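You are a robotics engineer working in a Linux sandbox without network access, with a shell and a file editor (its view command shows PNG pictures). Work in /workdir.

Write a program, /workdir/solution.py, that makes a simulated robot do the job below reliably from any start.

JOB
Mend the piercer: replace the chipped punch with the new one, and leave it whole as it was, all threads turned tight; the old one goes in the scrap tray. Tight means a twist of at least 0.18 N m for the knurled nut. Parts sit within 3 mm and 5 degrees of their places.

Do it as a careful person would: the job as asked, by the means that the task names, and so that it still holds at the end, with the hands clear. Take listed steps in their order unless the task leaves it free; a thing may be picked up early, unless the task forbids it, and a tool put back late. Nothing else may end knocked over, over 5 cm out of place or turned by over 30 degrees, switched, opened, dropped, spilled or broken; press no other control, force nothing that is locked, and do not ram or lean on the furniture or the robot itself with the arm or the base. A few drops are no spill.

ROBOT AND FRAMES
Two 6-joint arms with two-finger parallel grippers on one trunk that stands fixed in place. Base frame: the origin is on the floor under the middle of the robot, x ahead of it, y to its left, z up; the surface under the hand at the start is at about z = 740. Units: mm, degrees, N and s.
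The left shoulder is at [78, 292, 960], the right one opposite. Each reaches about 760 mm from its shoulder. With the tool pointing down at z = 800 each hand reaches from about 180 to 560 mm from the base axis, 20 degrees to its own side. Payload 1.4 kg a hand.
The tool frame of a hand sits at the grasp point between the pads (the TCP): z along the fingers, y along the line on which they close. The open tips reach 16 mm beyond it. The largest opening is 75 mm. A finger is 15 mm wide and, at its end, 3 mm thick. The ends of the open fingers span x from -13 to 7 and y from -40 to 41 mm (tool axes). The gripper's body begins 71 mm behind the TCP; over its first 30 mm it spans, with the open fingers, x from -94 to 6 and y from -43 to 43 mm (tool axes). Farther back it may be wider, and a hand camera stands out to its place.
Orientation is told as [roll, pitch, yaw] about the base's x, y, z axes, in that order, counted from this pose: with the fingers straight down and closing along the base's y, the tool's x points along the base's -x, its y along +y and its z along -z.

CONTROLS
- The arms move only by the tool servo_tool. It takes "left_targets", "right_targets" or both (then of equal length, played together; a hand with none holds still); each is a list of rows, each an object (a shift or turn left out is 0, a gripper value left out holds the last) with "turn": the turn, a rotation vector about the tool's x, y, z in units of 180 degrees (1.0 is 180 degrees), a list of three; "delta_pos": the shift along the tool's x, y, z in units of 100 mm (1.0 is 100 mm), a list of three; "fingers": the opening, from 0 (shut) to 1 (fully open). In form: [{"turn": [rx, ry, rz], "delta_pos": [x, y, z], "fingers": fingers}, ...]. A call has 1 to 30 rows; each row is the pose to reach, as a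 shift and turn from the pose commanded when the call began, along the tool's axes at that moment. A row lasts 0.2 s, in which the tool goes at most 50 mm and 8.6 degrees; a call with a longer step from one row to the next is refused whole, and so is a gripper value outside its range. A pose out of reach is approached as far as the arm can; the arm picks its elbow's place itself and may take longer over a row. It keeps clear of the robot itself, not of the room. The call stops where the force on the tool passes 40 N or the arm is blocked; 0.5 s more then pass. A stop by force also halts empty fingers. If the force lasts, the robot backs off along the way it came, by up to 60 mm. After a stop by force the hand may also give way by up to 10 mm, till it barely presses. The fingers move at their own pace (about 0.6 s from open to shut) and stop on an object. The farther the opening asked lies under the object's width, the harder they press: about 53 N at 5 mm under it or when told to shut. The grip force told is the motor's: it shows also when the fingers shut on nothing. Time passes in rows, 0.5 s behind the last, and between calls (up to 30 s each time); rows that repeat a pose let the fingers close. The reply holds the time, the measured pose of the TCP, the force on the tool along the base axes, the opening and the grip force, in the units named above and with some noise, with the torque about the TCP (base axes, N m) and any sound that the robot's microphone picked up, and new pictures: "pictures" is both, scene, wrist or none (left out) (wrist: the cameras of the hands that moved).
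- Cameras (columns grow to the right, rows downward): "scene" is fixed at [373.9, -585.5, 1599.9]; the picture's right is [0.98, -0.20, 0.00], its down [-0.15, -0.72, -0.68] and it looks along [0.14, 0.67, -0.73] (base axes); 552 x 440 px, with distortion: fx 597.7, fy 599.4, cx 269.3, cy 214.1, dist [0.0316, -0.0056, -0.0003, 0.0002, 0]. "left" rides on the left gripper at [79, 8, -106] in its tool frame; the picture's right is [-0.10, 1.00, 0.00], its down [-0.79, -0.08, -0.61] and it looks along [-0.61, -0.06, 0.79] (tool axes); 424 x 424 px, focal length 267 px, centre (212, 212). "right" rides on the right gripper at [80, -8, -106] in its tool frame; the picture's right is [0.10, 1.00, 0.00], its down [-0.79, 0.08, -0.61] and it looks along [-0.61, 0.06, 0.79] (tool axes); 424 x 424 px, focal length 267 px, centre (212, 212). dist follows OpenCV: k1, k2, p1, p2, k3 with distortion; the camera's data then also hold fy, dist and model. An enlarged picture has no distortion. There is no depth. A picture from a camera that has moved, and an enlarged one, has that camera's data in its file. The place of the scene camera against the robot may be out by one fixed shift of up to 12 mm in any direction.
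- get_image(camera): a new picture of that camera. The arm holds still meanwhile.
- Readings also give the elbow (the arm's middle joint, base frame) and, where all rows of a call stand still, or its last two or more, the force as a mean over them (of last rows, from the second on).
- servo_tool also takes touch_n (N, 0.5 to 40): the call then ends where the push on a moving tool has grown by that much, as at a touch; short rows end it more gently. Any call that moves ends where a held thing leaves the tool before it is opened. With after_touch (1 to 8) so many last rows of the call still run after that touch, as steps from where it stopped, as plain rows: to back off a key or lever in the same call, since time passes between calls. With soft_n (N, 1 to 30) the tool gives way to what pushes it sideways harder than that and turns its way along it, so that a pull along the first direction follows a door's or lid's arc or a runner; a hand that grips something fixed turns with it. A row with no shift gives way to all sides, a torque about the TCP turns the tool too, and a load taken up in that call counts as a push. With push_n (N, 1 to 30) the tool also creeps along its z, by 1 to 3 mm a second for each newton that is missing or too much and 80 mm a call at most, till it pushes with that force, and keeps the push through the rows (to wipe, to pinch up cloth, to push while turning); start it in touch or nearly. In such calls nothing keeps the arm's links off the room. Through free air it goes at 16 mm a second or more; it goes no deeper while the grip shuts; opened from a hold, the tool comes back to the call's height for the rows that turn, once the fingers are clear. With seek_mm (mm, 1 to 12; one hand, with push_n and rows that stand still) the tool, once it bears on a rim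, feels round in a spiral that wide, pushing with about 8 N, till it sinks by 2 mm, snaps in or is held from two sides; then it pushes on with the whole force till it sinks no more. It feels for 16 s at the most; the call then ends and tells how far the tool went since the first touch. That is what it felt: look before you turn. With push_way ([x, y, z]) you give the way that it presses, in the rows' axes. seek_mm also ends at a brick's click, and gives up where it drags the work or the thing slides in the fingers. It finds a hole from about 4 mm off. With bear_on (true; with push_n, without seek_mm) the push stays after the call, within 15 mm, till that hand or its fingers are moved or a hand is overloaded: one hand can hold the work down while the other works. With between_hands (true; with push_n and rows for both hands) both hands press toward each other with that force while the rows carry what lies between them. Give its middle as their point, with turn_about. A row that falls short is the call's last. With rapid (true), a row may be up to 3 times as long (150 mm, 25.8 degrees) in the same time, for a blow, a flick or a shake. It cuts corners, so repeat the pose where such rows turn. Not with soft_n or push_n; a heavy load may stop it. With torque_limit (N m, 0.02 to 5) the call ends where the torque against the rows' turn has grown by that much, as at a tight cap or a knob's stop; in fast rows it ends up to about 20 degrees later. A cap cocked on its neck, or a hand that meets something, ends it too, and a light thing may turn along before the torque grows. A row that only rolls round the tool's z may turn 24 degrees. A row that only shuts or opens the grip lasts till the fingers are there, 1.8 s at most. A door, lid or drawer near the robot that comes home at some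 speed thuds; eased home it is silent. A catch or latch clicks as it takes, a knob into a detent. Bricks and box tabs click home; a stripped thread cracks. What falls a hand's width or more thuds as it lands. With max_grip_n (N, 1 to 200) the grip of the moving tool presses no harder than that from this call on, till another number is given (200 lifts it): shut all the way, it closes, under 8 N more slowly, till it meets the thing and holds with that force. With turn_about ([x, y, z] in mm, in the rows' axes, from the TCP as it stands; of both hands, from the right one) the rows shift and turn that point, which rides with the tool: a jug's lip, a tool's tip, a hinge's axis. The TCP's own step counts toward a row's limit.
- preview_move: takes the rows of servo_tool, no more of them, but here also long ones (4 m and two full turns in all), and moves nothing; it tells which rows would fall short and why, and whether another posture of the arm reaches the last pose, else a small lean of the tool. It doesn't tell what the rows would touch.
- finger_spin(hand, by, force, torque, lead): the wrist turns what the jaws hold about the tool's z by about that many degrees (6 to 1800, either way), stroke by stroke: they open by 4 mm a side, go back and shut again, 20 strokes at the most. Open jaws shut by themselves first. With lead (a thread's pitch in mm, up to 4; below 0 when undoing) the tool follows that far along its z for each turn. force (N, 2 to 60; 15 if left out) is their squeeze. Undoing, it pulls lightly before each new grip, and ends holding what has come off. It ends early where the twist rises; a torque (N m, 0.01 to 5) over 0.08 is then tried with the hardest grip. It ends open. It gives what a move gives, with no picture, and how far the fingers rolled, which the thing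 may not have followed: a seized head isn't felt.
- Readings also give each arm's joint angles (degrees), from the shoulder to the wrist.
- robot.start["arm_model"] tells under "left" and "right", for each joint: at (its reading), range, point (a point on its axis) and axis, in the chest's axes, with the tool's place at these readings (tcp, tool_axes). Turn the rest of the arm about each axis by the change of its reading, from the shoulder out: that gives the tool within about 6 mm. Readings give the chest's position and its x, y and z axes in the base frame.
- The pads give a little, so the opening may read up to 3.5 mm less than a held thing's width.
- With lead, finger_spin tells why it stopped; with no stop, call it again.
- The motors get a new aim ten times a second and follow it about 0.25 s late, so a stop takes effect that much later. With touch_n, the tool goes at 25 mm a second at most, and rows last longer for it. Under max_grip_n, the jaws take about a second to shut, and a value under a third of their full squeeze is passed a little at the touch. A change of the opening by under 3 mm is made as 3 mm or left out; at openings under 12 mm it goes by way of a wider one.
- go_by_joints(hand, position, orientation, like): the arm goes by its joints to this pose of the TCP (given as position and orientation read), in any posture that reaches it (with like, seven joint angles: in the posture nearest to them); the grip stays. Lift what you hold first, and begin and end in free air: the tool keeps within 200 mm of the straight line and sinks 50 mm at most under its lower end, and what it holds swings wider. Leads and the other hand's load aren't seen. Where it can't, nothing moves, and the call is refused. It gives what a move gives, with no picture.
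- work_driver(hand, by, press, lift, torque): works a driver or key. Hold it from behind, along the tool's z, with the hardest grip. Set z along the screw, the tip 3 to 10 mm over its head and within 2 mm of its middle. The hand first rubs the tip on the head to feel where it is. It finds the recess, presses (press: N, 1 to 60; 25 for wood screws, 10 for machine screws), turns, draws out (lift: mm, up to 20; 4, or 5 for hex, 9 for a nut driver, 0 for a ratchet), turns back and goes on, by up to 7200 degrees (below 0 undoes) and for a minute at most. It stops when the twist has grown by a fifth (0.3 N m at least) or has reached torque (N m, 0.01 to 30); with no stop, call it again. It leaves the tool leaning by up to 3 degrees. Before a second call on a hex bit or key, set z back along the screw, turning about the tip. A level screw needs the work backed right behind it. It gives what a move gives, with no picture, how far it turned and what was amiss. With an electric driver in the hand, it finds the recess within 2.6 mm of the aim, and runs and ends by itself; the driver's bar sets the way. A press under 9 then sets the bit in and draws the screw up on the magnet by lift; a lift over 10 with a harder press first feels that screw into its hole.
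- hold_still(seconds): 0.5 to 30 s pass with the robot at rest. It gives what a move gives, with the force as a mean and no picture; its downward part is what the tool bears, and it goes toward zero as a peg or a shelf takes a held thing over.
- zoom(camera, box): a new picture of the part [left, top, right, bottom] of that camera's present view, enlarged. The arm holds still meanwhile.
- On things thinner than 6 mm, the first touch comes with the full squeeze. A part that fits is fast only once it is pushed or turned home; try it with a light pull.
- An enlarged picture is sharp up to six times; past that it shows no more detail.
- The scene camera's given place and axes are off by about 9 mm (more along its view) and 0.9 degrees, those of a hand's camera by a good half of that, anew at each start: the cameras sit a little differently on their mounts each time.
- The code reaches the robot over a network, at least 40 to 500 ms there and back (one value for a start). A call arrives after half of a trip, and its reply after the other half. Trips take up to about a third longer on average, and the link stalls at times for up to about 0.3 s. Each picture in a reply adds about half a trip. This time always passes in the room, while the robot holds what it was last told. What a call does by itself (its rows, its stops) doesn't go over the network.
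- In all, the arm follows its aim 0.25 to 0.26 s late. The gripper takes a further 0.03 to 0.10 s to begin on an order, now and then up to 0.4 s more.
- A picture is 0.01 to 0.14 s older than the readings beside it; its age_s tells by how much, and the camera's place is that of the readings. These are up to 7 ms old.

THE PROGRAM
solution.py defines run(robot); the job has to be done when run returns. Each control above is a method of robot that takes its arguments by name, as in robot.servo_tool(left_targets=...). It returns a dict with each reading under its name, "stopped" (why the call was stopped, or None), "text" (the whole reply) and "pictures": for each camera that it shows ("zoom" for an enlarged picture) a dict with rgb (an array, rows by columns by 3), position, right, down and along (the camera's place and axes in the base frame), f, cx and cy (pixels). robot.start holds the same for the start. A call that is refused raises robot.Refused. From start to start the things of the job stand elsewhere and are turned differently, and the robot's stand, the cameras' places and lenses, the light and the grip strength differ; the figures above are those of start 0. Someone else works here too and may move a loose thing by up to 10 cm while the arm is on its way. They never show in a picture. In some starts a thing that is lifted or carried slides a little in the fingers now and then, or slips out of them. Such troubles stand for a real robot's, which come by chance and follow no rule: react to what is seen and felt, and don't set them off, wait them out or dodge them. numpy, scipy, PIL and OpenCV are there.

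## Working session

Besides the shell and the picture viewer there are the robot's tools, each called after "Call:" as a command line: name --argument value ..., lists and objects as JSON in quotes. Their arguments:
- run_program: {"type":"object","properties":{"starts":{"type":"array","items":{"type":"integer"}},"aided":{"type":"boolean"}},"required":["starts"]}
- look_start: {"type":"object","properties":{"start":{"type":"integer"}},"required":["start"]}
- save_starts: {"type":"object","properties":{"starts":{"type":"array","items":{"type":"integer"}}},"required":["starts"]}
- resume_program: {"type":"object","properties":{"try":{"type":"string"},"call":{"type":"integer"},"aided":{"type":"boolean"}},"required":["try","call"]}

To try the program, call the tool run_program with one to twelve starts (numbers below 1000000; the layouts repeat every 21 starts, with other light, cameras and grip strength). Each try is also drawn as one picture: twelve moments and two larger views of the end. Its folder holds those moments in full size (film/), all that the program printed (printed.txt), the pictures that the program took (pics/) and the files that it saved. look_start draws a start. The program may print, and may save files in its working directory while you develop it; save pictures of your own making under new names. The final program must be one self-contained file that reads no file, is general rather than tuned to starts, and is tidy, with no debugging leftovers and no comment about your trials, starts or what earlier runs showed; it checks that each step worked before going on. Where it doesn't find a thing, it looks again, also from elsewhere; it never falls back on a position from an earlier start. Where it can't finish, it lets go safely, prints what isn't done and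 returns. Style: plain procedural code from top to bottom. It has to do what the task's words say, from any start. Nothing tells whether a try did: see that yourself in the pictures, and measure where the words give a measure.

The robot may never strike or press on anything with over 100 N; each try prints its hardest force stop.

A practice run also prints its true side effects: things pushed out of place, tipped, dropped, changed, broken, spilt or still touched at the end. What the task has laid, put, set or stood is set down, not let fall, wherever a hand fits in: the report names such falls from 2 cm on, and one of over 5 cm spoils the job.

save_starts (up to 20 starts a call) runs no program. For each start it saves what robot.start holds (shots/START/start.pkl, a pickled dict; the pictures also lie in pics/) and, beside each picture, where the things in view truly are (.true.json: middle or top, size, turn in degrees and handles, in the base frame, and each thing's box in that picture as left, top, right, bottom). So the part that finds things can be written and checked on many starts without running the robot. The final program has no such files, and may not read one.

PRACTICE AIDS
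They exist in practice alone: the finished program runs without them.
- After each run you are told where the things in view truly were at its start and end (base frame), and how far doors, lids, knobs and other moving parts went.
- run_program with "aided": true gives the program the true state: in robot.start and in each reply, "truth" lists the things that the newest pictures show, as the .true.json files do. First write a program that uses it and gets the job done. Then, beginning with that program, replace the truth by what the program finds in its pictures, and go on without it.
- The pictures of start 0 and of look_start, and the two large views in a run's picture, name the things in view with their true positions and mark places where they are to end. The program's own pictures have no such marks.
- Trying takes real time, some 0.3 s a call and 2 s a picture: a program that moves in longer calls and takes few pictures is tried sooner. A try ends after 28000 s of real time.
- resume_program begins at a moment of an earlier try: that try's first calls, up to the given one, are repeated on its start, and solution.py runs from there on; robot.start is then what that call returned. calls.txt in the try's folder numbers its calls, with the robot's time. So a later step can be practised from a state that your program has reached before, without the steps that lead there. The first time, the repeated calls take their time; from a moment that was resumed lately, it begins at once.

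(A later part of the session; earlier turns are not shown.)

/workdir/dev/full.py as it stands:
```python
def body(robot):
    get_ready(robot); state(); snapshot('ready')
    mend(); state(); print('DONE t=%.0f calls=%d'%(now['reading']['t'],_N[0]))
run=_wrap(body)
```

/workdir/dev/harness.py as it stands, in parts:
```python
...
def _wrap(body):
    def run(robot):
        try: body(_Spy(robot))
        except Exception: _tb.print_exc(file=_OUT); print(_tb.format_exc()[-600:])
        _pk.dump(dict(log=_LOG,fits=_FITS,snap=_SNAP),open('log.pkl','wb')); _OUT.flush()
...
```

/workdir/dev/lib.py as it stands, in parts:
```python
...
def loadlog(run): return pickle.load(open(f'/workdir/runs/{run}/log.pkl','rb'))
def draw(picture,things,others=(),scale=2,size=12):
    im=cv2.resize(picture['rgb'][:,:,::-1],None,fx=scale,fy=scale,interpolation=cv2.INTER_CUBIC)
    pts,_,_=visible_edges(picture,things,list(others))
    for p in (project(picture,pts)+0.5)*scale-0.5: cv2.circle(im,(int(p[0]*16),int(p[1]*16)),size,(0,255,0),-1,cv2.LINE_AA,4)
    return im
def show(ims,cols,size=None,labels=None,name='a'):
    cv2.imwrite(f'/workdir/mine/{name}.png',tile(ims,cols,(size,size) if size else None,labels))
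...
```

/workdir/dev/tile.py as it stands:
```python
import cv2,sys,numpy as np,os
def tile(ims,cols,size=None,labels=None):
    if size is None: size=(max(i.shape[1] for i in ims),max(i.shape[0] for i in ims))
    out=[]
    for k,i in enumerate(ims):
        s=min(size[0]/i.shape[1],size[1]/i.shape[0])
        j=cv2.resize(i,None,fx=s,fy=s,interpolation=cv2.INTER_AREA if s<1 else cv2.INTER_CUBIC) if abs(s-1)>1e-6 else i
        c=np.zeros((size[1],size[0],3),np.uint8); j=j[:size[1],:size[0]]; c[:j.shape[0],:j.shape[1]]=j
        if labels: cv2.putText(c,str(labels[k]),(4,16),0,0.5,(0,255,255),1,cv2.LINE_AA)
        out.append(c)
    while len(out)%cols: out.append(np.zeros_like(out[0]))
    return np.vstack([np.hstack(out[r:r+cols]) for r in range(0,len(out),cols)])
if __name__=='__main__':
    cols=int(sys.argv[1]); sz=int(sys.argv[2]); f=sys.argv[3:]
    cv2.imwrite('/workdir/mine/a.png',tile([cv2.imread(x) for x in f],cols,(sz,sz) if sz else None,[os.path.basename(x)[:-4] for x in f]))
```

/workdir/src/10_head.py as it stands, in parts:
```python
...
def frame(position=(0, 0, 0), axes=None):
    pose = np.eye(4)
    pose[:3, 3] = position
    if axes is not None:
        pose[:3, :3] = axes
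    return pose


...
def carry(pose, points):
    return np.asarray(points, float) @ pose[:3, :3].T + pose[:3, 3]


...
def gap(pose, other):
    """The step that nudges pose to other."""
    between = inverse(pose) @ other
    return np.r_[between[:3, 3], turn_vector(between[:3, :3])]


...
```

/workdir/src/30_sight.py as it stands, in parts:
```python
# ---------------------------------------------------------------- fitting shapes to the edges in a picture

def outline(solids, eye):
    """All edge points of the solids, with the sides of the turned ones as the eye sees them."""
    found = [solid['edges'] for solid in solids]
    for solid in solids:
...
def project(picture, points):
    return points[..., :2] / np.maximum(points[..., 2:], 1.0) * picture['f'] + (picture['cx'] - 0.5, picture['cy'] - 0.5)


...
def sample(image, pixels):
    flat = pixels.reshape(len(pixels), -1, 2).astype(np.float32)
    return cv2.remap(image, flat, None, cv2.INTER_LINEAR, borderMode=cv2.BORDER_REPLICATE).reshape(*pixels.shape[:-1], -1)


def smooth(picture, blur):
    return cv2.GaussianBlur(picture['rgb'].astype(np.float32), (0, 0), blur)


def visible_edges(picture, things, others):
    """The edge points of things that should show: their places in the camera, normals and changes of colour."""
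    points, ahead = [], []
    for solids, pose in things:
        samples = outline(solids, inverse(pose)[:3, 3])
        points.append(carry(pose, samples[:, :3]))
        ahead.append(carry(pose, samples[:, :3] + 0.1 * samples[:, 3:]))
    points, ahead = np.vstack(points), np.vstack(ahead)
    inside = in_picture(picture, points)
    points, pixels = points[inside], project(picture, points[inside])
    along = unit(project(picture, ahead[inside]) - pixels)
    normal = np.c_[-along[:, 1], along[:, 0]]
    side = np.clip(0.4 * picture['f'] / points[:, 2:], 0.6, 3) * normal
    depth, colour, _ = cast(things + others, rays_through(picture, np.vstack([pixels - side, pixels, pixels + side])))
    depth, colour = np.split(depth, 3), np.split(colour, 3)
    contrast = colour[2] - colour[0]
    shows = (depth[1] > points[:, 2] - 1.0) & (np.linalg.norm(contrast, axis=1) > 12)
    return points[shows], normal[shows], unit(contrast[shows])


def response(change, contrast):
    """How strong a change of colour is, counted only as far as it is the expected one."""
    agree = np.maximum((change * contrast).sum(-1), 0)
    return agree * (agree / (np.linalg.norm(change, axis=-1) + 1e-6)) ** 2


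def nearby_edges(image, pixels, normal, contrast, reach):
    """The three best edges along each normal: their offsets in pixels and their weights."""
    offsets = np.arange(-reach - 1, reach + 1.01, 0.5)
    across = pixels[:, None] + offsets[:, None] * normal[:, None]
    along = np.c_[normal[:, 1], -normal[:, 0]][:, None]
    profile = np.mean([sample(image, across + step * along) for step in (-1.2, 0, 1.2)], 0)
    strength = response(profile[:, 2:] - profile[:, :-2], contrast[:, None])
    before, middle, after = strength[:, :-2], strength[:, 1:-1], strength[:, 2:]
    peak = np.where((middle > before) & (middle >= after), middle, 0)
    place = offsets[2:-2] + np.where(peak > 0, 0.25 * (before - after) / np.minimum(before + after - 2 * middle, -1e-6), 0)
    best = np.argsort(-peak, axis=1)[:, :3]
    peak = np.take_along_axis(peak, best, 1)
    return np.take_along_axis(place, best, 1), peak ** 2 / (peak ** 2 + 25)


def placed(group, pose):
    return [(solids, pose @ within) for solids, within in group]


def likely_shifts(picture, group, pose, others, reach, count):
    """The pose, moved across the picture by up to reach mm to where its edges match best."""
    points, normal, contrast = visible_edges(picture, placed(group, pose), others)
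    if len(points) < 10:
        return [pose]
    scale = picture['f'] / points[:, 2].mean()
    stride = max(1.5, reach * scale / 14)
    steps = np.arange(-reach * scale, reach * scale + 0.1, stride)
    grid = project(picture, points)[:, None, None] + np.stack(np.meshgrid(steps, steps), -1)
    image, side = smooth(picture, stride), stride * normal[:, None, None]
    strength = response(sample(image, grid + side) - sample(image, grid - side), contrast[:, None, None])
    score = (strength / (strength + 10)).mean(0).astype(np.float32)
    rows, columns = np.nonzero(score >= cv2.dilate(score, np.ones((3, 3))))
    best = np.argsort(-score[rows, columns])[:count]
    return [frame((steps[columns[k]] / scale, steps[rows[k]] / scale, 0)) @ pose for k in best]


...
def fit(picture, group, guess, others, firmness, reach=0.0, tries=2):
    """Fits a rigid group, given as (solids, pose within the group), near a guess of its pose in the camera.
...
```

Call:
run_program --starts '[0,2,18,19]'

```text
start 0: the program ran to its end; ended at 62 s after 29 calls; force stops 0; side effects: none; picture: runs/018_start0/film.png
truly, at the start (base frame, mm): thin punch middle [501.0, 106.0, 792.0], turned -90.0 degrees; thin punch middle [501.0, 34.0, 792.0], turned -90.0 degrees; new punch middle [608.0, -174.0, 780.0], turned -130.0 degrees; retainer plate middle [501.0, 70.0, 777.0], turned -90.0 degrees; knurled nut middle [501.0, 154.0, 790.0], turned -90.0 degrees; knurled nut middle [501.0, -14.0, 790.0], turned -90.0 degrees; chipped punch middle [501.0, 70.0, 792.0], turned -90.0 degrees; scrap tray top [531.0, 275.0, 756.0], turned 90.0 degrees; repair board middle [481.0, 70.0, 746.0], turned -90.0 degrees; punch holder middle [501.0, 70.0, 775.0], turned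 -90.0 degrees; scrap tray middle [531.0, 275.0, 764.0], turned -90.0 degrees; punch stand middle [541.0, -130.0, 758.0], turned -90.0 degrees
truly, at the end (base frame, mm): thin punch middle [501.0, 106.0, 792.0], turned -90.0 degrees; thin punch middle [501.0, 34.0, 792.0], turned -90.0 degrees; new punch middle [608.0, -174.0, 780.0], turned -130.0 degrees; retainer plate middle [501.0, 70.0, 777.0], turned -90.0 degrees; knurled nut middle [501.0, 154.0, 790.0], turned -90.0 degrees; knurled nut middle [501.0, -14.0, 790.0], turned -90.0 degrees; chipped punch middle [501.0, 70.0, 792.0], turned -90.0 degrees; scrap tray top [531.0, 275.0, 756.0], turned 90.0 degrees; punch holder middle [501.0, 70.0, 775.0], turned -90.0 degrees; repair board middle [481.0, 70.0, 746.0], turned -90.0 degrees; punch stand middle [541.0, -130.0, 758.0], turned -90.0 degrees; scrap tray middle [531.0, 275.0, 764.0], turned -90.0 degrees; folded work shirt middle [490.0, 596.0, 769.0], turned -89.0 degrees; folded work shirt middle [507.0, 601.0, 749.0], turned -91.0 degrees; repair leaflet middle [813.0, 148.0, 873.0], turned -74.0 degrees
Traceback (most recent call last):
  File "solution.py", line 1234, in run
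    try: body(_Spy(robot))
         ~~~~^^^^^^^^^^^^^
  File "solution.py", line 1247, in body
    mend(); state(); print('DONE t=%.0f calls=%d'%(now['reading']['t'],_N[0]))
    ~~~~^^
  File "solution.py", line 1182, in mend
    unscrew(nut)
    ~~~~~~~^^^^^
  File "solution.py", line 1088, in unscrew
    raise Stuck('nut gone')
<run_path>.Stuck: nut gone

start 2: the program ran to its end; ended at 333 s after 133 calls; force stops 0; side effects: none; picture: runs/018_start2/film.png
truly, at the start (base frame, mm): thin punch middle [501.0, -44.0, 792.0], turned -90.0 degrees; thin punch middle [501.0, -116.0, 792.0], turned -90.0 degrees; new punch middle [590.0, -308.0, 780.0], turned 93.0 degrees; retainer plate middle [501.0, -80.0, 777.0], turned -90.0 degrees; knurled nut middle [501.0, 4.0, 790.0], turned -90.0 degrees; knurled nut middle [501.0, -164.0, 790.0], turned -90.0 degrees; chipped punch middle [501.0, -80.0, 792.0], turned -90.0 degrees; scrap tray top [531.0, 125.0, 756.0], turned 90.0 degrees; punch holder middle [501.0, -80.0, 775.0], turned -90.0 degrees; repair board middle [481.0, -80.0, 746.0], turned -90.0 degrees; punch stand middle [541.0, -280.0, 758.0], turned -90.0 degrees; scrap tray middle [531.0, 125.0, 764.0], turned -90.0 degrees
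truly, at the end (base frame, mm): thin punch middle [501.0, -44.0, 792.0], turned -90.0 degrees; thin punch middle [501.0, -116.0, 792.0], turned -90.0 degrees; new punch middle [590.0, -308.0, 780.0], turned 92.0 degrees; retainer plate middle [501.0, -80.0, 777.0], turned -90.0 degrees; knurled nut middle [501.0, 4.0, 790.0], turned -90.0 degrees; knurled nut middle [394.0, -241.0, 759.0], turned -180.0 degrees; chipped punch middle [501.0, -80.0, 792.0], turned -90.0 degrees; scrap tray top [531.0, 125.0, 756.0], turned 90.0 degrees; punch holder middle [501.0, -80.0, 775.0], turned -90.0 degrees; repair board middle [481.0, -80.0, 746.0], turned -90.0 degrees; scrap tray middle [531.0, 125.0, 764.0], turned -90.0 degrees; punch stand middle [541.0, -280.0, 758.0], turned -90.0 degrees; repair leaflet middle [820.0, -37.0, 873.0], turned -106.0 degrees; folded work shirt middle [490.0, 446.0, 769.0], turned -89.0 degrees
Traceback (most recent call last):
  File "solution.py", line 1234, in run
    try: body(_Spy(robot))
         ~~~~^^^^^^^^^^^^^
  File "solution.py", line 1247, in body
    mend(); state(); print('DONE t=%.0f calls=%d'%(now['reading']['t'],_N[0]))
    ~~~~^^
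  File "solution.py", line 1182, in mend
    unscrew(nut)
    ~~~~~~~^^^^^
  File "solution.py", line 1088, in unscrew
    raise Stuck('nut gone')
<run_path>.Stuck: nut gone

start 18: the program ran to its end; ended at 65 s after 35 calls; force stops 0; side effects: none; picture: runs/018_start18/film.png
truly, at the start (base frame, mm): thin punch middle [501.0, 56.0, 792.0], turned -90.0 degrees; thin punch middle [501.0, -16.0, 792.0], turned -90.0 degrees; new punch middle [471.0, -131.0, 780.0], turned 101.0 degrees; retainer plate middle [501.0, 20.0, 777.0], turned -90.0 degrees; knurled nut middle [501.0, 104.0, 790.0], turned -90.0 degrees; knurled nut middle [501.0, -64.0, 790.0], turned -90.0 degrees; chipped punch middle [501.0, 20.0, 792.0], turned -90.0 degrees; scrap tray top [618.0, 8.0, 756.0], turned 14.0 degrees; punch holder middle [501.0, 20.0, 775.0], turned -90.0 degrees; repair board middle [481.0, 20.0, 746.0], turned -90.0 degrees; punch stand middle [541.0, -180.0, 758.0], turned -90.0 degrees; scrap tray middle [618.0, 8.0, 764.0], turned -166.0 degrees; folded work shirt middle [489.0, 546.0, 769.0], turned -89.0 degrees; folded work shirt middle [506.0, 551.0, 749.0], turned -91.0 degrees
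truly, at the end (base frame, mm): thin punch middle [501.0, 56.0, 792.0], turned -90.0 degrees; thin punch middle [501.0, -16.0, 792.0], turned -90.0 degrees; new punch middle [471.0, -131.0, 780.0], turned 101.0 degrees; retainer plate middle [501.0, 20.0, 777.0], turned -90.0 degrees; knurled nut middle [501.0, 104.0, 790.0], turned -90.0 degrees; knurled nut middle [501.0, -64.0, 790.0], turned 40.0 degrees; chipped punch middle [501.0, 20.0, 792.0], turned -90.0 degrees; scrap tray top [618.0, 8.0, 756.0], turned 14.0 degrees; punch holder middle [501.0, 20.0, 775.0], turned -90.0 degrees; repair board middle [481.0, 20.0, 746.0], turned -90.0 degrees; punch stand middle [541.0, -180.0, 758.0], turned -90.0 degrees; scrap tray middle [618.0, 8.0, 764.0], turned -166.0 degrees; folded work shirt middle [489.0, 546.0, 769.0], turned -89.0 degrees; repair leaflet middle [836.0, -4.0, 873.0], turned -90.0 degrees; folded work shirt middle [506.0, 551.0, 749.0], turned -91.0 degrees
Traceback (most recent call last):
  File "solution.py", line 1234, in run
    try: body(_Spy(robot))
         ~~~~^^^^^^^^^^^^^
  File "solution.py", line 1247, in body
    mend(); state(); print('DONE t=%.0f calls=%d'%(now['reading']['t'],_N[0]))
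    ~~~~^^
  File "solution.py", line 1182, in mend
    unscrew(nut)
    ~~~~~~~^^^^^
  File "solution.py", line 1088, in unscrew
    raise Stuck('nut gone')
<run_path>.Stuck: nut gone

start 19: the program ran to its end; ended at 51 s after 24 calls; force stops 0; side effects: none; picture: runs/018_start19/film.png
truly, at the start (base frame, mm): thin punch middle [551.0, 156.0, 792.0], turned -90.0 degrees; thin punch middle [551.0, 84.0, 792.0], turned -90.0 degrees; new punch middle [553.0, -67.0, 780.0], turned 47.0 degrees; retainer plate middle [551.0, 120.0, 777.0], turned -90.0 degrees; knurled nut middle [551.0, 204.0, 790.0], turned -90.0 degrees; knurled nut middle [551.0, 36.0, 790.0], turned -90.0 degrees; chipped punch middle [551.0, 120.0, 792.0], turned -90.0 degrees; scrap tray top [581.0, 325.0, 756.0], turned 90.0 degrees; repair board middle [531.0, 120.0, 746.0], turned -90.0 degrees; punch holder middle [551.0, 120.0, 775.0], turned -90.0 degrees; punch stand middle [591.0, -80.0, 758.0], turned -90.0 degrees; scrap tray middle [581.0, 325.0, 764.0], turned -90.0 degrees
truly, at the end (base frame, mm): thin punch middle [551.0, 156.0, 792.0], turned -90.0 degrees; thin punch middle [551.0, 84.0, 792.0], turned -90.0 degrees; new punch middle [553.0, -67.0, 780.0], turned 47.0 degrees; retainer plate middle [551.0, 120.0, 777.0], turned -90.0 degrees; knurled nut middle [551.0, 204.0, 790.0], turned -90.0 degrees; knurled nut middle [551.0, 36.0, 790.0], turned -90.0 degrees; chipped punch middle [551.0, 120.0, 792.0], turned -90.0 degrees; punch holder middle [551.0, 120.0, 775.0], turned -90.0 degrees; repair board middle [531.0, 120.0, 746.0], turned -90.0 degrees; punch stand middle [591.0, -80.0, 758.0], turned -90.0 degrees; scrap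 tray middle [581.0, 325.0, 764.0], turned -90.0 degrees; repair leaflet middle [837.0, 135.0, 873.0], turned -81.0 degrees
Traceback (most recent call last):
  File "solution.py", line 1234, in run
    try: body(_Spy(robot))
         ~~~~^^^^^^^^^^^^^
  File "solution.py", line 1247, in body
    mend(); state(); print('DONE t=%.0f calls=%d'%(now['reading']['t'],_N[0]))
    ~~~~^^
  File "solution.py", line 1182, in mend
    unscrew(nut)
    ~~~~~~~^^^^^
  File "solution.py", line 1088, in unscrew
    raise Stuck('nut gone')
<run_path>.Stuck: nut gone
```

```bash
cd /workdir && sed -i "s/print(_tb.format_exc()\[-600:\])/print('EXC',_tb.format_exc().strip().split('\\\\n')[-1][:150])/" dev/harness.py && grep -n EXC dev/harness.py; cut -c1-170 runs/018_start0/all.txt | head -90
```

```text
43:        except Exception: _tb.print_exc(file=_OUT); print('EXC',_tb.format_exc().strip().split('\n')[-1][:150])
[1] short [-0.48  0.54  0.32 -0.25  0.02 -0.4 ] [ 1. -1.  1. -1. -1.  1.] sag [-0.14 -0.07  0.1  -0.07  0.01 -0.12] drag [0.3  1.1  0.33 0.37 0.45 0.41]
[2] short [-0.25  0.25 -0.96  0.51 -0.14 -0.25] [ 1.  1. -1.  1. -0. -1.] sag [-0.07 -0.18 -0.6   0.15  0.   -0.08] drag [0.33 1.17 0.35 0.4  0.45 0.48]
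[4]   fit#0 other sc 0.81 n 134 [-10.9  -1.1  10.2   0.    0.   -0. ]
[4]   fit#1 other sc 0.81 n 134 [-4.8 -0.5  2.3  0.   0.  -0. ]
[4]   fit#2 other sc 0.81 n 134 [ 1.3  0.1 -5.6  0.   0.  -0. ]
[6]   fit#3 HOLDER sc 0.83 n 978 [-0.1 -1.5 -2.4 -1.9  1.2  1. ]
[7] short [ 0.07 -0.24  1.54 -0.93 -0.05  0.28] [-1.  0. -0.  0. -1. -0.] sag [-0.05 -0.18  0.43 -0.26 -0.02 -0.08] drag [0.32 1.17 0.35 0.4  0.46 0.48]
[9]   fit#4 HOLDER sc 0.83 n 714 [-7.7  3.  -1.4 -0.3  0.1  0.2]
[9]   fit#5 TRAY sc 0.57 n 310 [-19.9  22.4   2.5   0.4  -0.2  12.2]
[9]   fit#6 TRAY sc 0.32 n 304 [12.2 12.5 -1.7  0.2 -0.4 -6. ]
[9]   fit#7 TRAY sc 0.08 n 288 [-3.1 16.5 -1.4  0.1  0.  -3.3]
[9]   fit#8 TRAY sc 0.18 n 228 [ 3.9 13.1 -1.7  0.  -0.  -5.5]
[9] search tray 0.5746872634356285 [ 28.97 205.22   2.52]
[9]   fit#9 STAND sc 0.25 n 107 [ 6.9  6.   0.2  0.   0.1 12.2]
[9]   fit#10 STAND sc 0.31 n 110 [  8.   10.9   0.4  -0.1   0.1 -19.8]
[9]   fit#11 STAND sc 0.25 n 110 [ 2.7 17.1  0.5 -0.1 -0.  -3.3]
[9]   fit#12 STAND sc 0.22 n 93 [-5.9  8.3 -0.2 -0.   0.   3.4]
[9] search stand 0.3050706653391854 [138.36 212.05   0.41]
[9] search new punch 0 None
[10] short [ 0.31  0.66 -0.33  0.34  0.01  0.16] [-1. -1.  1.  1. -1. -1.] sag [ 0.04  0.12  0.33 -0.16 -0.01 -0.03] drag [0.29 1.12 0.32 0.43 0.45 0.46]
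[11] short [ 0.14 -0.75  0.71 -0.37 -0.19  0.01] [ 1.  1. -1.  1.  1.  1.] sag [-0.1  -0.46  0.45 -0.18 -0.05 -0.12] drag [0.32 1.05 0.28 0.34 0.43 0.41]
[13]   fit#13 other sc 0.79 n 134 [-3.1 -6.8 11.6 -0.   0.   0. ]
[13]   fit#14 other sc 0.79 n 134 [ 3.  -7.4  3.7 -0.   0.   0. ]
[13]   fit#15 other sc 0.79 n 134 [ 9.1 -8.  -4.1 -0.   0.   0. ]
[15]   fit#16 HOLDER sc 0.85 n 924 [-0.5  3.1  0.2  0.3 -1.7 -0.6]
[16] short [ 0.27  0.74 -1.02  0.43 -0.13  0.22] [-1. -1.  1. -1.  0. -1.] sag [-0.02 -0.07 -0.22 -0.05 -0.05 -0.05] drag [0.29 1.   0.23 0.29 0.43 0.39]
[18]   fit#17 HOLDER sc 0.88 n 1082 [ 7.6 -0.2 -0.2  0.1 -0.1 -0.3]
[18]   fit#18 STAND sc 0.35 n 107 [ 14.   -1.2  -0.7   0.    0.4 -13.6]
[18]   fit#19 STAND sc 0.28 n 100 [-5.  -0.  -0.2  0.  -0.   9.9]
[18]   fit#20 STAND sc 0.98 n 106 [ 4.6 -1.  -0.1  0.   0.1 -0.1]
[18]   fit#21 STAND sc 0.39 n 24 [-31.2  -6.9  -0.8  -0.   -0.    2.8]
[18] search stand 0.9798639714577553 [  39.57 -200.97   -0.09]
[18]   fit#22 NEW_PUNCH sc 0.65 n 121 [ 2.6 -0.3  0.  -0.1 -0.  -0. ]
[18]   fit#23 NEW_PUNCH sc 0.14 n 163 [-12.7   0.2  -0.4   0.1  -0.   -0. ]
[18]   fit#24 NEW_PUNCH sc 0.21 n 69 [ 0.5 -3.8 -0.3  0.   0.  -0. ]
[18] search new punch 0.6470819910401339 [ 107.55 -245.35    0.01]
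[18]    tray board [ 28.97 205.22   2.52] yaw 90 lean 0.5
[18]    stand board [  39.57 -200.97   -0.09] yaw -0 lean 0.1
[18]    new punch board [ 107.55 -245.35    0.01] yaw -0 lean 0.1
[18]    chipped punch holder [ 0.  0. 12.] yaw -0 lean 0.0
[18]    plate holder [ 0.  0. 20.] yaw -0 lean 0.0
[18]    right nut holder [  0. -84.  30.] yaw -0 lean 0.0
[18]    left nut holder [ 0. 84. 30.] yaw -0 lean 0.0
[18] SNAP ready
[18] strokes right 15 -14.584124674417254 105.41587532558275
[19] short [-0.07  0.5  -1.04  0.61 -0.08  0.34] [ 1.  1. -1.  1.  1.  1.] sag [-0.04  0.08 -0.9   0.2  -0.07  0.05] drag [0.28 1.05 0.28 0.35 0.42 0.42]
[21]   fit#25 HOLDER sc 0.83 n 629 [-3.4  3.8  4.4  0.3 -0.1  0.1]
[21]   fit#26 NUT sc 0.66 n 135 [ 0.1 -0.  -0.3 -0.   0.1 -0. ]
[21] confirm right nut 0.6571187721395815 [  0.08 -84.05  29.73]
[21] reach [ 2.3  -3.26 31.53 -0.01  0.    0.  ]
[22] short [ 0.02 -0.15  1.1  -0.56  0.17 -0.06] [ 0. -0.  1. -1. -0.  0.] sag [-0.04  0.08 -0.16 -0.   -0.07  0.05] drag [0.28 1.05 0.33 0.4  0.42 0.42]
[24]   fit#27 HOLDER sc 0.75 n 585 [-0.3  0.8  1.1 -0.  -0.1 -0.2]
[24]   fit#28 NUT sc 0.52 n 132 [-0.8  0.   0.9  0.   0.1 -0. ]
[24] confirm right nut 0.5186485536587494 [ -0.66 -83.82  30.65]
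[24] reach [ 2.98  0.74 17.76  0.01 -0.    0.  ]
[25] short [ 0.02  0.06 -0.17 -0.01 -0.1  -0.06] [ 0. -0.  1. -1.  0.  0.] sag [-0.04  0.08 -0.21 -0.   -0.07  0.05] drag [0.28 1.05 0.31 0.4  0.42 0.42]
[27]   fit#29 HOLDER sc 0.70 n 539 [ 0.6 -0.5 -0.3 -0.1 -0.2 -0. ]
[27]   fit#30 NUT sc 0.42 n 135 [-1.2  0.1  0.9  0.   0.2 -0. ]
[27] confirm right nut 0.4249924816606264 [ -1.83 -83.44  31.57]
[29]   fit#31 HOLDER sc 0.71 n 540 [-0.   0.  -0.1 -0.   0.  -0. ]
[29]   fit#32 NUT sc 0.39 n 132 [-0.   0.  -0.8 -0.1  0.1  0. ]
[29] gauge 30.65 0.39 [ 1.36 -0.48 -0.66]
```

```bash
cd /workdir && for s in 2 18 19; do echo == $s; grep -E "gauge|confirm .*nut|pulled|put|set down" runs/018_start$s/all.txt | cut -c1-120; done
```

```text
== 2
[21] confirm right nut 0.7760637757014127 [ -0.15 -83.42  31.07]
[24] confirm right nut 0.6628548301624972 [ -0.49 -82.57  31.85]
[27] confirm right nut 0.5551862347046672 [ -0.58 -82.31  31.85]
[29] gauge 29.97 0.5 [ 1.6  -1.3  -0.83]
[35] gauge 30.33 0.53 [2.12 1.1  2.92]
[41] gauge 30.8 0.56 [ 0.46 -0.84  3.53]
[47] gauge 31.37 0.53 [-0.65  1.8   1.68]
[53] gauge 31.85 0.53 [ 0.85 -1.12  4.02]
[59] gauge 32.45 0.55 [-1.01  0.89 -3.86]
[65] gauge 33.02 0.48 [ 0.69 -1.24  4.18]
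[71] gauge 33.68 0.52 [-0.73  0.56 -0.43]
[77] gauge 34.18 0.48 [ 0.09  2.34 -0.55]
[83] gauge 34.89 0.53 [-1.41  1.68 -3.5 ]
[89] gauge 35.43 0.49 [ 0.33 -1.34  4.54]
[95] gauge 36.14 0.53 [-1.29  2.65 -3.2 ]
[101] gauge 36.72 0.55 [-0.27  1.61 -3.42]
[107] gauge 37.21 0.56 [-0.68  1.57 -3.9 ]
[110] pulled 13 37.211467044258356 7.818599695146531
[119] set down [-2.34 -1.88 -0.87] [-1.2, 0.0, 10.7]
[124] confirm right nut 0.784876308800802 [-107.   -161.76    0.43]
[124] put right nut board [-107.   -161.76    0.43]
[124] SNAP put right nut
[128] confirm left nut 0.7376723391243105 [-0.29 82.87 28.9 ]
[131] confirm left nut 0.4416501601960501 [ 1.13 83.93 31.07]
[133] gauge 28.9 0.42 [ -7.62  -2.18 -13.9 ]
== 18
[21] confirm right nut 0.6047169464782692 [  0.7  -84.05  28.71]
[24] confirm right nut 0.5021875129406381 [  0.64 -84.09  28.98]
[27] confirm right nut 0.4400385790484925 [  0.07 -84.01  29.72]
[29] gauge 29.83 0.46 [ 1.53 -0.8   2.25]
[35] gauge 29.83 0.4 [ 2.5  -0.94 -1.15]
== 19
[22] confirm right nut 0.30918682076673826 [  0.38 -81.74  30.94]
[24] gauge 30.0 0.27 [-16.7   -4.09 -40.26]
```

```bash
cd /workdir && grep -E "short|gauge" runs/018_start2/all.txt | sed -n 8,40p | cut -c1-170; python3 - <<'E'
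exec(open('/workdir/dev/lib.py').read())
ims=[];lab=[]
for r,ks in (('018_start0',(26,32)),('018_start2',None),('018_start18',None),('018_start19',None)):
    F=loadlog(r)['fits']; idx=[i for i,f in enumerate(F) if f['name']=='NUT']
    for i in (ks or (idx[-1],)):
        f=F[i]; pic=f['picture']; im=draw(pic,placed(f['group'],f['found']['pose']),f['others'],4,20); raw=cv2.resize(pic['rgb'][:,:,::-1],None,fx=4,fy=4,interpolation=cv2.INTER_CUBIC)
        c=(project(pic,carry(f['found']['pose'],(0,0,8)))*4).astype(int); a=np.clip(c-200,0,im.shape[0]-400)
        ims+= [raw[a[1]:a[1]+400,a[0]:a[0]+400],im[a[1]:a[1]+400,a[0]:a[0]+400]]; lab+=[r,'%.2f'%f['found']['score']]
show(ims,4,330,lab)
E
```

```text
[22] short [-0.04  0.03 -0.52  0.12  0.21  0.17] [ 0.  1.  1. -1.  0.  0.] sag [-0.01 -0.03 -0.21  0.15 -0.03  0.02] drag [0.31 1.11 0.37 0.48 0.43 0.4 ]
[25] short [-0.03 -0.35  0.51 -0.65  0.02  0.19] [ 0.  0.  1. -1.  0.  0.] sag [-0.01 -0.03 -0.06 -0.14 -0.03  0.02] drag [0.31 1.11 0.42 0.53 0.43 0.4 ]
[29] gauge 29.97 0.5 [ 1.6  -1.3  -0.83]
[33] short [ 0.09 -0.46  0.26 -0.04  0.01 -0.15] [-1.  0. -0.  1.  1.  1.] sag [ 0.02 -0.03 -0.06 -0.15 -0.03 -0.02] drag [0.3  1.11 0.42 0.53 0.44 0.39]
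[35] gauge 30.33 0.53 [2.12 1.1  2.92]
[39] short [ 0.02 -0.19 -0.41  0.55 -0.02  0.2 ] [-1.  0. -0.  1.  1.  1.] sag [ 0.03 -0.03 -0.06  0.04 -0.03  0.04] drag [0.3  1.11 0.42 0.58 0.43 0.41]
[41] gauge 30.8 0.56 [ 0.46 -0.84  3.53]
[45] short [ 0.21 -0.1  -0.01  0.55  0.23  0.34] [-1.  0. -0.  1.  1.  1.] sag [ 0.09 -0.03 -0.06  0.23  0.04  0.14] drag [0.28 1.11 0.42 0.63 0.46 0.44]
[47] gauge 31.37 0.53 [-0.65  1.8   1.68]
[51] short [-0.03 -0.52  0.07 -0.02 -0.01  0.07] [-1.  0. -0.  1.  1.  1.] sag [ 0.08 -0.03 -0.06  0.22  0.03  0.16] drag [0.28 1.11 0.42 0.63 0.46 0.45]
[53] gauge 31.85 0.53 [ 0.85 -1.12  4.02]
[57] short [-0.14  0.59  0.13 -0.28 -0.23 -0.31] [-1. -0. -0.  1.  1.  1.] sag [ 0.04  0.04 -0.06  0.14 -0.04  0.07] drag [0.3  1.11 0.42 0.6  0.43 0.42]
[59] gauge 32.45 0.55 [-1.01  0.89 -3.86]
[63] short [ 0.03 -0.46 -0.07  0.01  0.01 -0.13] [-1.  0. -0.  1.  1.  1.] sag [ 0.05  0.04 -0.06  0.14 -0.03  0.03] drag [0.29 1.11 0.42 0.6  0.43 0.4 ]
[65] gauge 33.02 0.48 [ 0.69 -1.24  4.18]
[69] short [ 0.02 -0.03  0.29 -0.18 -0.08  0.14] [-1.  0. -0.  1.  1.  1.] sag [ 0.05  0.04 -0.06  0.09 -0.06  0.07] drag [0.29 1.11 0.42 0.58 0.43 0.42]
[71] gauge 33.68 0.52 [-0.73  0.56 -0.43]
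[75] short [0.03 0.01 0.26 0.2  0.17 0.  ] [-1.  0. -0.  1.  1.  1.] sag [ 0.06  0.04 -0.06  0.15 -0.01  0.07] drag [0.29 1.11 0.42 0.6  0.44 0.42]
[77] gauge 34.18 0.48 [ 0.09  2.34 -0.55]
[81] short [ 0.05  0.53  0.18 -0.2  -0.11 -0.26] [-1. -0. -0.  1.  1.  1.] sag [ 0.07  0.06 -0.06  0.09 -0.04 -0.01] drag [0.29 1.11 0.42 0.58 0.43 0.39]
[83] gauge 34.89 0.53 [-1.41  1.68 -3.5 ]
[87] short [ 0.1  -0.5  -0.11  0.07  0.11  0.26] [-1.  0. -0.  1.  1.  1.] sag [ 0.1   0.06 -0.06  0.11 -0.01  0.07] drag [0.28 1.11 0.42 0.59 0.44 0.42]
[89] gauge 35.43 0.49 [ 0.33 -1.34  4.54]
[93] short [ 0.01  0.35  0.45 -0.04 -0.14 -0.15] [-1. -0. -0.  1.  1.  1.] sag [ 0.11  0.06 -0.06  0.1  -0.05  0.03] drag [0.27 1.11 0.42 0.59 0.43 0.4 ]
[95] gauge 36.14 0.53 [-1.29  2.65 -3.2 ]
[99] short [-0.09  0.28  0.39 -0.35 -0.11 -0.1 ] [-1. -0. -0.  1.  1.  1.] sag [ 0.08  0.06 -0.06 -0.01 -0.08 -0.  ] drag [0.28 1.11 0.42 0.55 0.42 0.39]
[101] gauge 36.72 0.55 [-0.27  1.61 -3.42]
[105] short [-0.    0.37  0.3  -0.26 -0.04  0.1 ] [-1. -0. -0.  1.  1.  1.] sag [ 0.08  0.06 -0.06 -0.09 -0.1   0.03] drag [0.28 1.11 0.42 0.53 0.41 0.4 ]
[107] gauge 37.21 0.56 [-0.68  1.57 -3.9 ]
[112] short [-0.09  0.16 -0.39  0.24  0.1   0.01] [-0. -1. -1.  1.  0. -0.] sag [ 0.08  0.11 -0.18 -0.01 -0.1   0.03] drag [0.28 1.1  0.46 0.55 0.41 0.4 ]
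[113] short [-0.07  0.01  0.2  -0.02  0.16  0.19] [-1. -1.  1. -1.  1.  1.] sag [ 0.06  0.11 -0.12 -0.02 -0.05  0.08] drag [0.29 1.1  0.48 0.55 0.43 0.42]
[118] short [ 0.14 -0.48 -0.15 -0.17 -0.14 -0.38] [-0.  1.  1. -1.  0.  0.] sag [ 0.06 -0.03 -0.16 -0.07 -0.05  0.08] drag [0.29 1.05 0.47 0.57 0.43 0.42]
[122] short [-0.1   0.03 -0.01  0.28  0.   -0.01] [ 0. -1. -1.  1.  0.  0.] sag [ 0.08  0.07 -0.06 -0.   -0.1   0.03] drag [0.29 1.04 0.47 0.6  0.43 0.42]
```

View /workdir/mine/a.png

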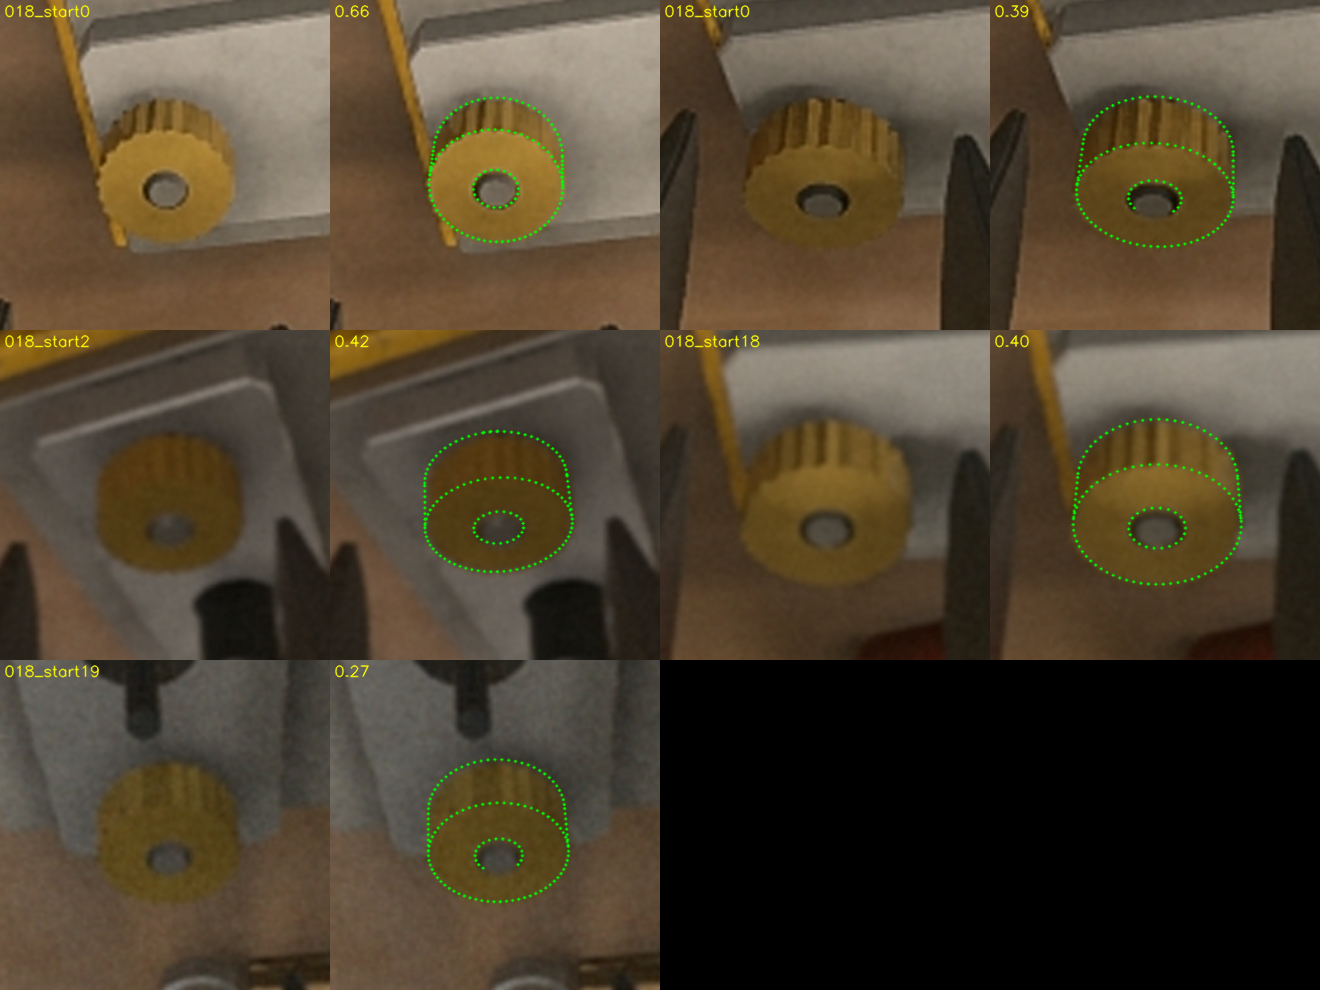

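```bash
cd /workdir
cat > dev/b1.py <<'E'
exec(open('/workdir/dev/lib.py').read())
import time
def solid_of(f):
    return f['group']
def bench(runs,names,variant=None,step=1,null=True):
    out={}
    for r in runs:
        F=loadlog(r)['fits']
        for name in names:
            good=[f for f in F if f['name']==name and (f['found']['score']>0.55 or name=='NUT' and f['reach']<=14 and f['found']['score']>0.25 and f['tries']==2 and f['firmness'][5,5]>1e4 and f['firmness'][0,0]>0.012)][::step][:8]
            sc=[];nu=[];dz=[]
            for f in good:
                g=fit(f['picture'],f['group'],f['guess'],f['others'],f['firmness'],f['reach'],f['tries']); sc.append(g['score']); dz.append(gap(f['found']['pose'],g['pose'])[:3])
                if null and name not in('HOLDER','other'):
                    for d in ((-60,0,-30),(0,45,0)):
                        n=fit(f['picture'],f['group'],f['found']['pose']@frame(d),f['others'],f['firmness'],10)
                        if n['count']>40: nu.append(n['score'])
            if sc: print('%-12s %-10s'%(r,name),'old',np.array([f['found']['score'] for f in good]).round(2),'new',np.round(sc,2),'null %.2f'%max(nu,default=0),'d',np.abs(dz).max(0).round(1))
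R=['018_start0','018_start2','018_start18','018_start19']
E
python3 - <<'E'
p='/workdir/src/30_sight.py'; s=open(p).read()
s=s.replace('''    contrast = colour[2] - colour[0]
    shows = (depth[1] > points[:, 2] - 1.0) & (np.linalg.norm(contrast, axis=1) > 12)
''','''    contrast = relative(colour[2] - colour[0], (colour[2] + colour[0]) / 2)
    shows = (depth[1] > points[:, 2] - 1.0) & (np.linalg.norm(contrast, axis=1) > 0.04)
''')
s=s.replace('''def visible_edges(''','''def relative(change, colour):
    """A change of colour as a share of that colour; brightness counts for less than hue, as it depends on the light."""
    change = change / (colour + 15)
    return change - LUM * change.mean(-1, keepdims=True)


def visible_edges(''')
s=s.replace('''    strength = response(profile[:, 2:] - profile[:, :-2], contrast[:, None])
''','''    change = relative(profile[:, 2:] - profile[:, :-2], profile.mean(1, keepdims=True))
    strength = response(change, contrast[:, None])
''')
s=s.replace("peak ** 2 / (peak ** 2 + 25)","peak ** 2 / (peak ** 2 + TAU ** 2)")
s=s.replace('''    strength = response(sample(image, grid + side) - sample(image, grid - side), contrast[:, None, None])
    score = (strength / (strength + 10))''','''    before, after = sample(image, grid - side), sample(image, grid + side)
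    strength = response(relative(after - before, (after + before) / 2), contrast[:, None, None])
    score = (strength / (strength + 2 * TAU))''')
s=s.replace("# ---------------------------------------------------------------- fitting shapes to the edges in a picture\n","# ---------------------------------------------------------------- fitting shapes to the edges in a picture\n\nLUM, TAU = 0.6, 0.025\n\n")
open(p,'w').write(s)
E
python3 - <<'E'
exec(open('/workdir/dev/b1.py').read())
t=time.time()
bench(R,['other','HOLDER','NUT','NEW_PUNCH','TRAY','STAND'],step=1)
print(time.time()-t)
E
```

```text
018_start0   other      old [0.81 0.81 0.81 0.79 0.79 0.79] new [0.81 0.81 0.81 0.78 0.78 0.78] null 0.00 d [0.  0.  0.1]
018_start0   HOLDER     old [0.83 0.83 0.85 0.88 0.83 0.75 0.7  0.71] new [0.78 0.77 0.8  0.79 0.77 0.73 0.71 0.71] null 0.00 d [0.3 1.1 1. ]
018_start0   NUT        old [0.66 0.52 0.42 0.39] new [0.75 0.7  0.7  0.66] null 0.18 d [0.6 0.1 0.7]
018_start0   NEW_PUNCH  old [0.65] new [0.67] null 0.11 d [0.4 0.1 0.1]
018_start0   TRAY       old [0.57] new [0.48] null 0.39 d [0.1 0.3 0.4]
018_start0   STAND      old [0.98] new [0.86] null 0.19 d [0.1 0.4 0.4]
018_start2   other      old [0.77 0.77 0.89 0.89 0.89] new [0.78 0.78 0.88 0.88 0.88] null 0.00 d [0.  0.  0.1]
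018_start2   HOLDER     old [0.73 0.73 0.82 0.85 0.69 0.72 0.69 0.68] new [0.73 0.71 0.79 0.77 0.69 0.72 0.74 0.73] null 0.00 d [0.9 1.4 1.4]
018_start2   NUT        old [0.78 0.66 0.56 0.5  0.53 0.56 0.53 0.53] new [0.74 0.71 0.69 0.65 0.66 0.68 0.64 0.67] null 0.09 d [1.5 0.2 1.7]
018_start2   NEW_PUNCH  old [0.61] new [0.73] null 0.11 d [0.3 0.  0.2]
018_start2   STAND      old [0.91 0.97] new [0.77 0.92] null 0.24 d [0.4 1.1 0.4]
018_start18  other      old [0.84 0.84 0.84 0.75 0.75] new [0.83 0.83 0.83 0.72 0.72] null 0.00 d [0.  0.  0.1]
018_start18  HOLDER     old [0.85 0.83 0.77 0.81 0.76 0.7  0.69 0.69] new [0.81 0.78 0.76 0.74 0.73 0.69 0.67 0.66] null 0.00 d [0.6 0.6 0.6]
018_start18  NUT        old [0.6  0.5  0.44 0.46 0.4 ] new [0.76 0.69 0.56 0.56 0.52] null 0.13 d [1.  0.2 1.2]
018_start18  NEW_PUNCH  old [0.66] new [0.66] null 0.16 d [0.1 0.1 0. ]
018_start18  TRAY       old [0.56] new [0.47] null 0.26 d [0.7 1.7 2. ]
018_start18  STAND      old [0.96] new [0.84] null 0.17 d [0.2 0.  0.2]
018_start19  other      old [0.84 0.84 0.83 0.83 0.83] new [0.84 0.84 0.82 0.82 0.82] null 0.00 d [0. 0. 0.]
018_start19  HOLDER     old [0.8  0.78 0.83 0.86] new [0.75 0.74 0.75 0.76] null 0.00 d [0.5 1.4 1.3]
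018_start19  NUT        old [0.31 0.27] new [0.66 0.66] null 0.09 d [2.3 0.5 1.5]
018_start19  NEW_PUNCH  old [0.59] new [0.57] null 0.10 d [0.1 0.  0.1]
018_start19  STAND      old [0.87] new [0.75] null 0.16 d [0.2 0.1 0.3]
26.579554557800293
```

```bash
cd /workdir && cat >> dev/lib.py <<'E'
def drawq(picture,things,others=(),scale=3,crop=None):
    im=cv2.resize(picture['rgb'][:,:,::-1],None,fx=scale,fy=scale,interpolation=cv2.INTER_CUBIC)
    g=min(3,130/np.median(im)); im=np.clip(im*g,0,255).astype(np.uint8)
    pts,n,c=visible_edges(picture,things,list(others)); px=project(picture,pts)
    off,st=nearby_edges(smooth(picture,0.7),px,n,c,3.5); m=(st*np.exp(-0.5*off**2)).max(1)
    for p,q in zip((px+0.5)*scale-0.5,m): cv2.circle(im,(int(p[0]*16),int(p[1]*16)),18,(0,255,0) if q>0.6 else (255,255,0) if q>0.3 else (0,0,255),-1,cv2.LINE_AA,4)
    if crop:
        a=np.maximum((px.min(0)-crop)*scale,0).astype(int); b=((px.max(0)+crop)*scale).astype(int); im=im[a[1]:b[1],a[0]:b[0]]
    return im
def refit(f): return fit(f['picture'],f['group'],f['guess'],f['others'],f['firmness'],f['reach'],f['tries'])
def drawf(f,g=None,scale=3,crop=10): return drawq(f['picture'],placed(f['group'],(g or f['found'])['pose']),f['others'],scale,crop)
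E
python3 - <<'E'
exec(open('/workdir/dev/lib.py').read())
ims=[]
for r,name,k in (('018_start0','TRAY',0),('018_start18','TRAY',0),('018_start18','HOLDER',5),('018_start2','HOLDER',6)):
    f=[f for f in loadlog(r)['fits'] if f['name']==name and f['found']['score']>0.55][k]
    ims.append(drawf(f,refit(f),5 if name=='TRAY' else 3))
show(ims,2,700)
E
```

```text
(no output)
```

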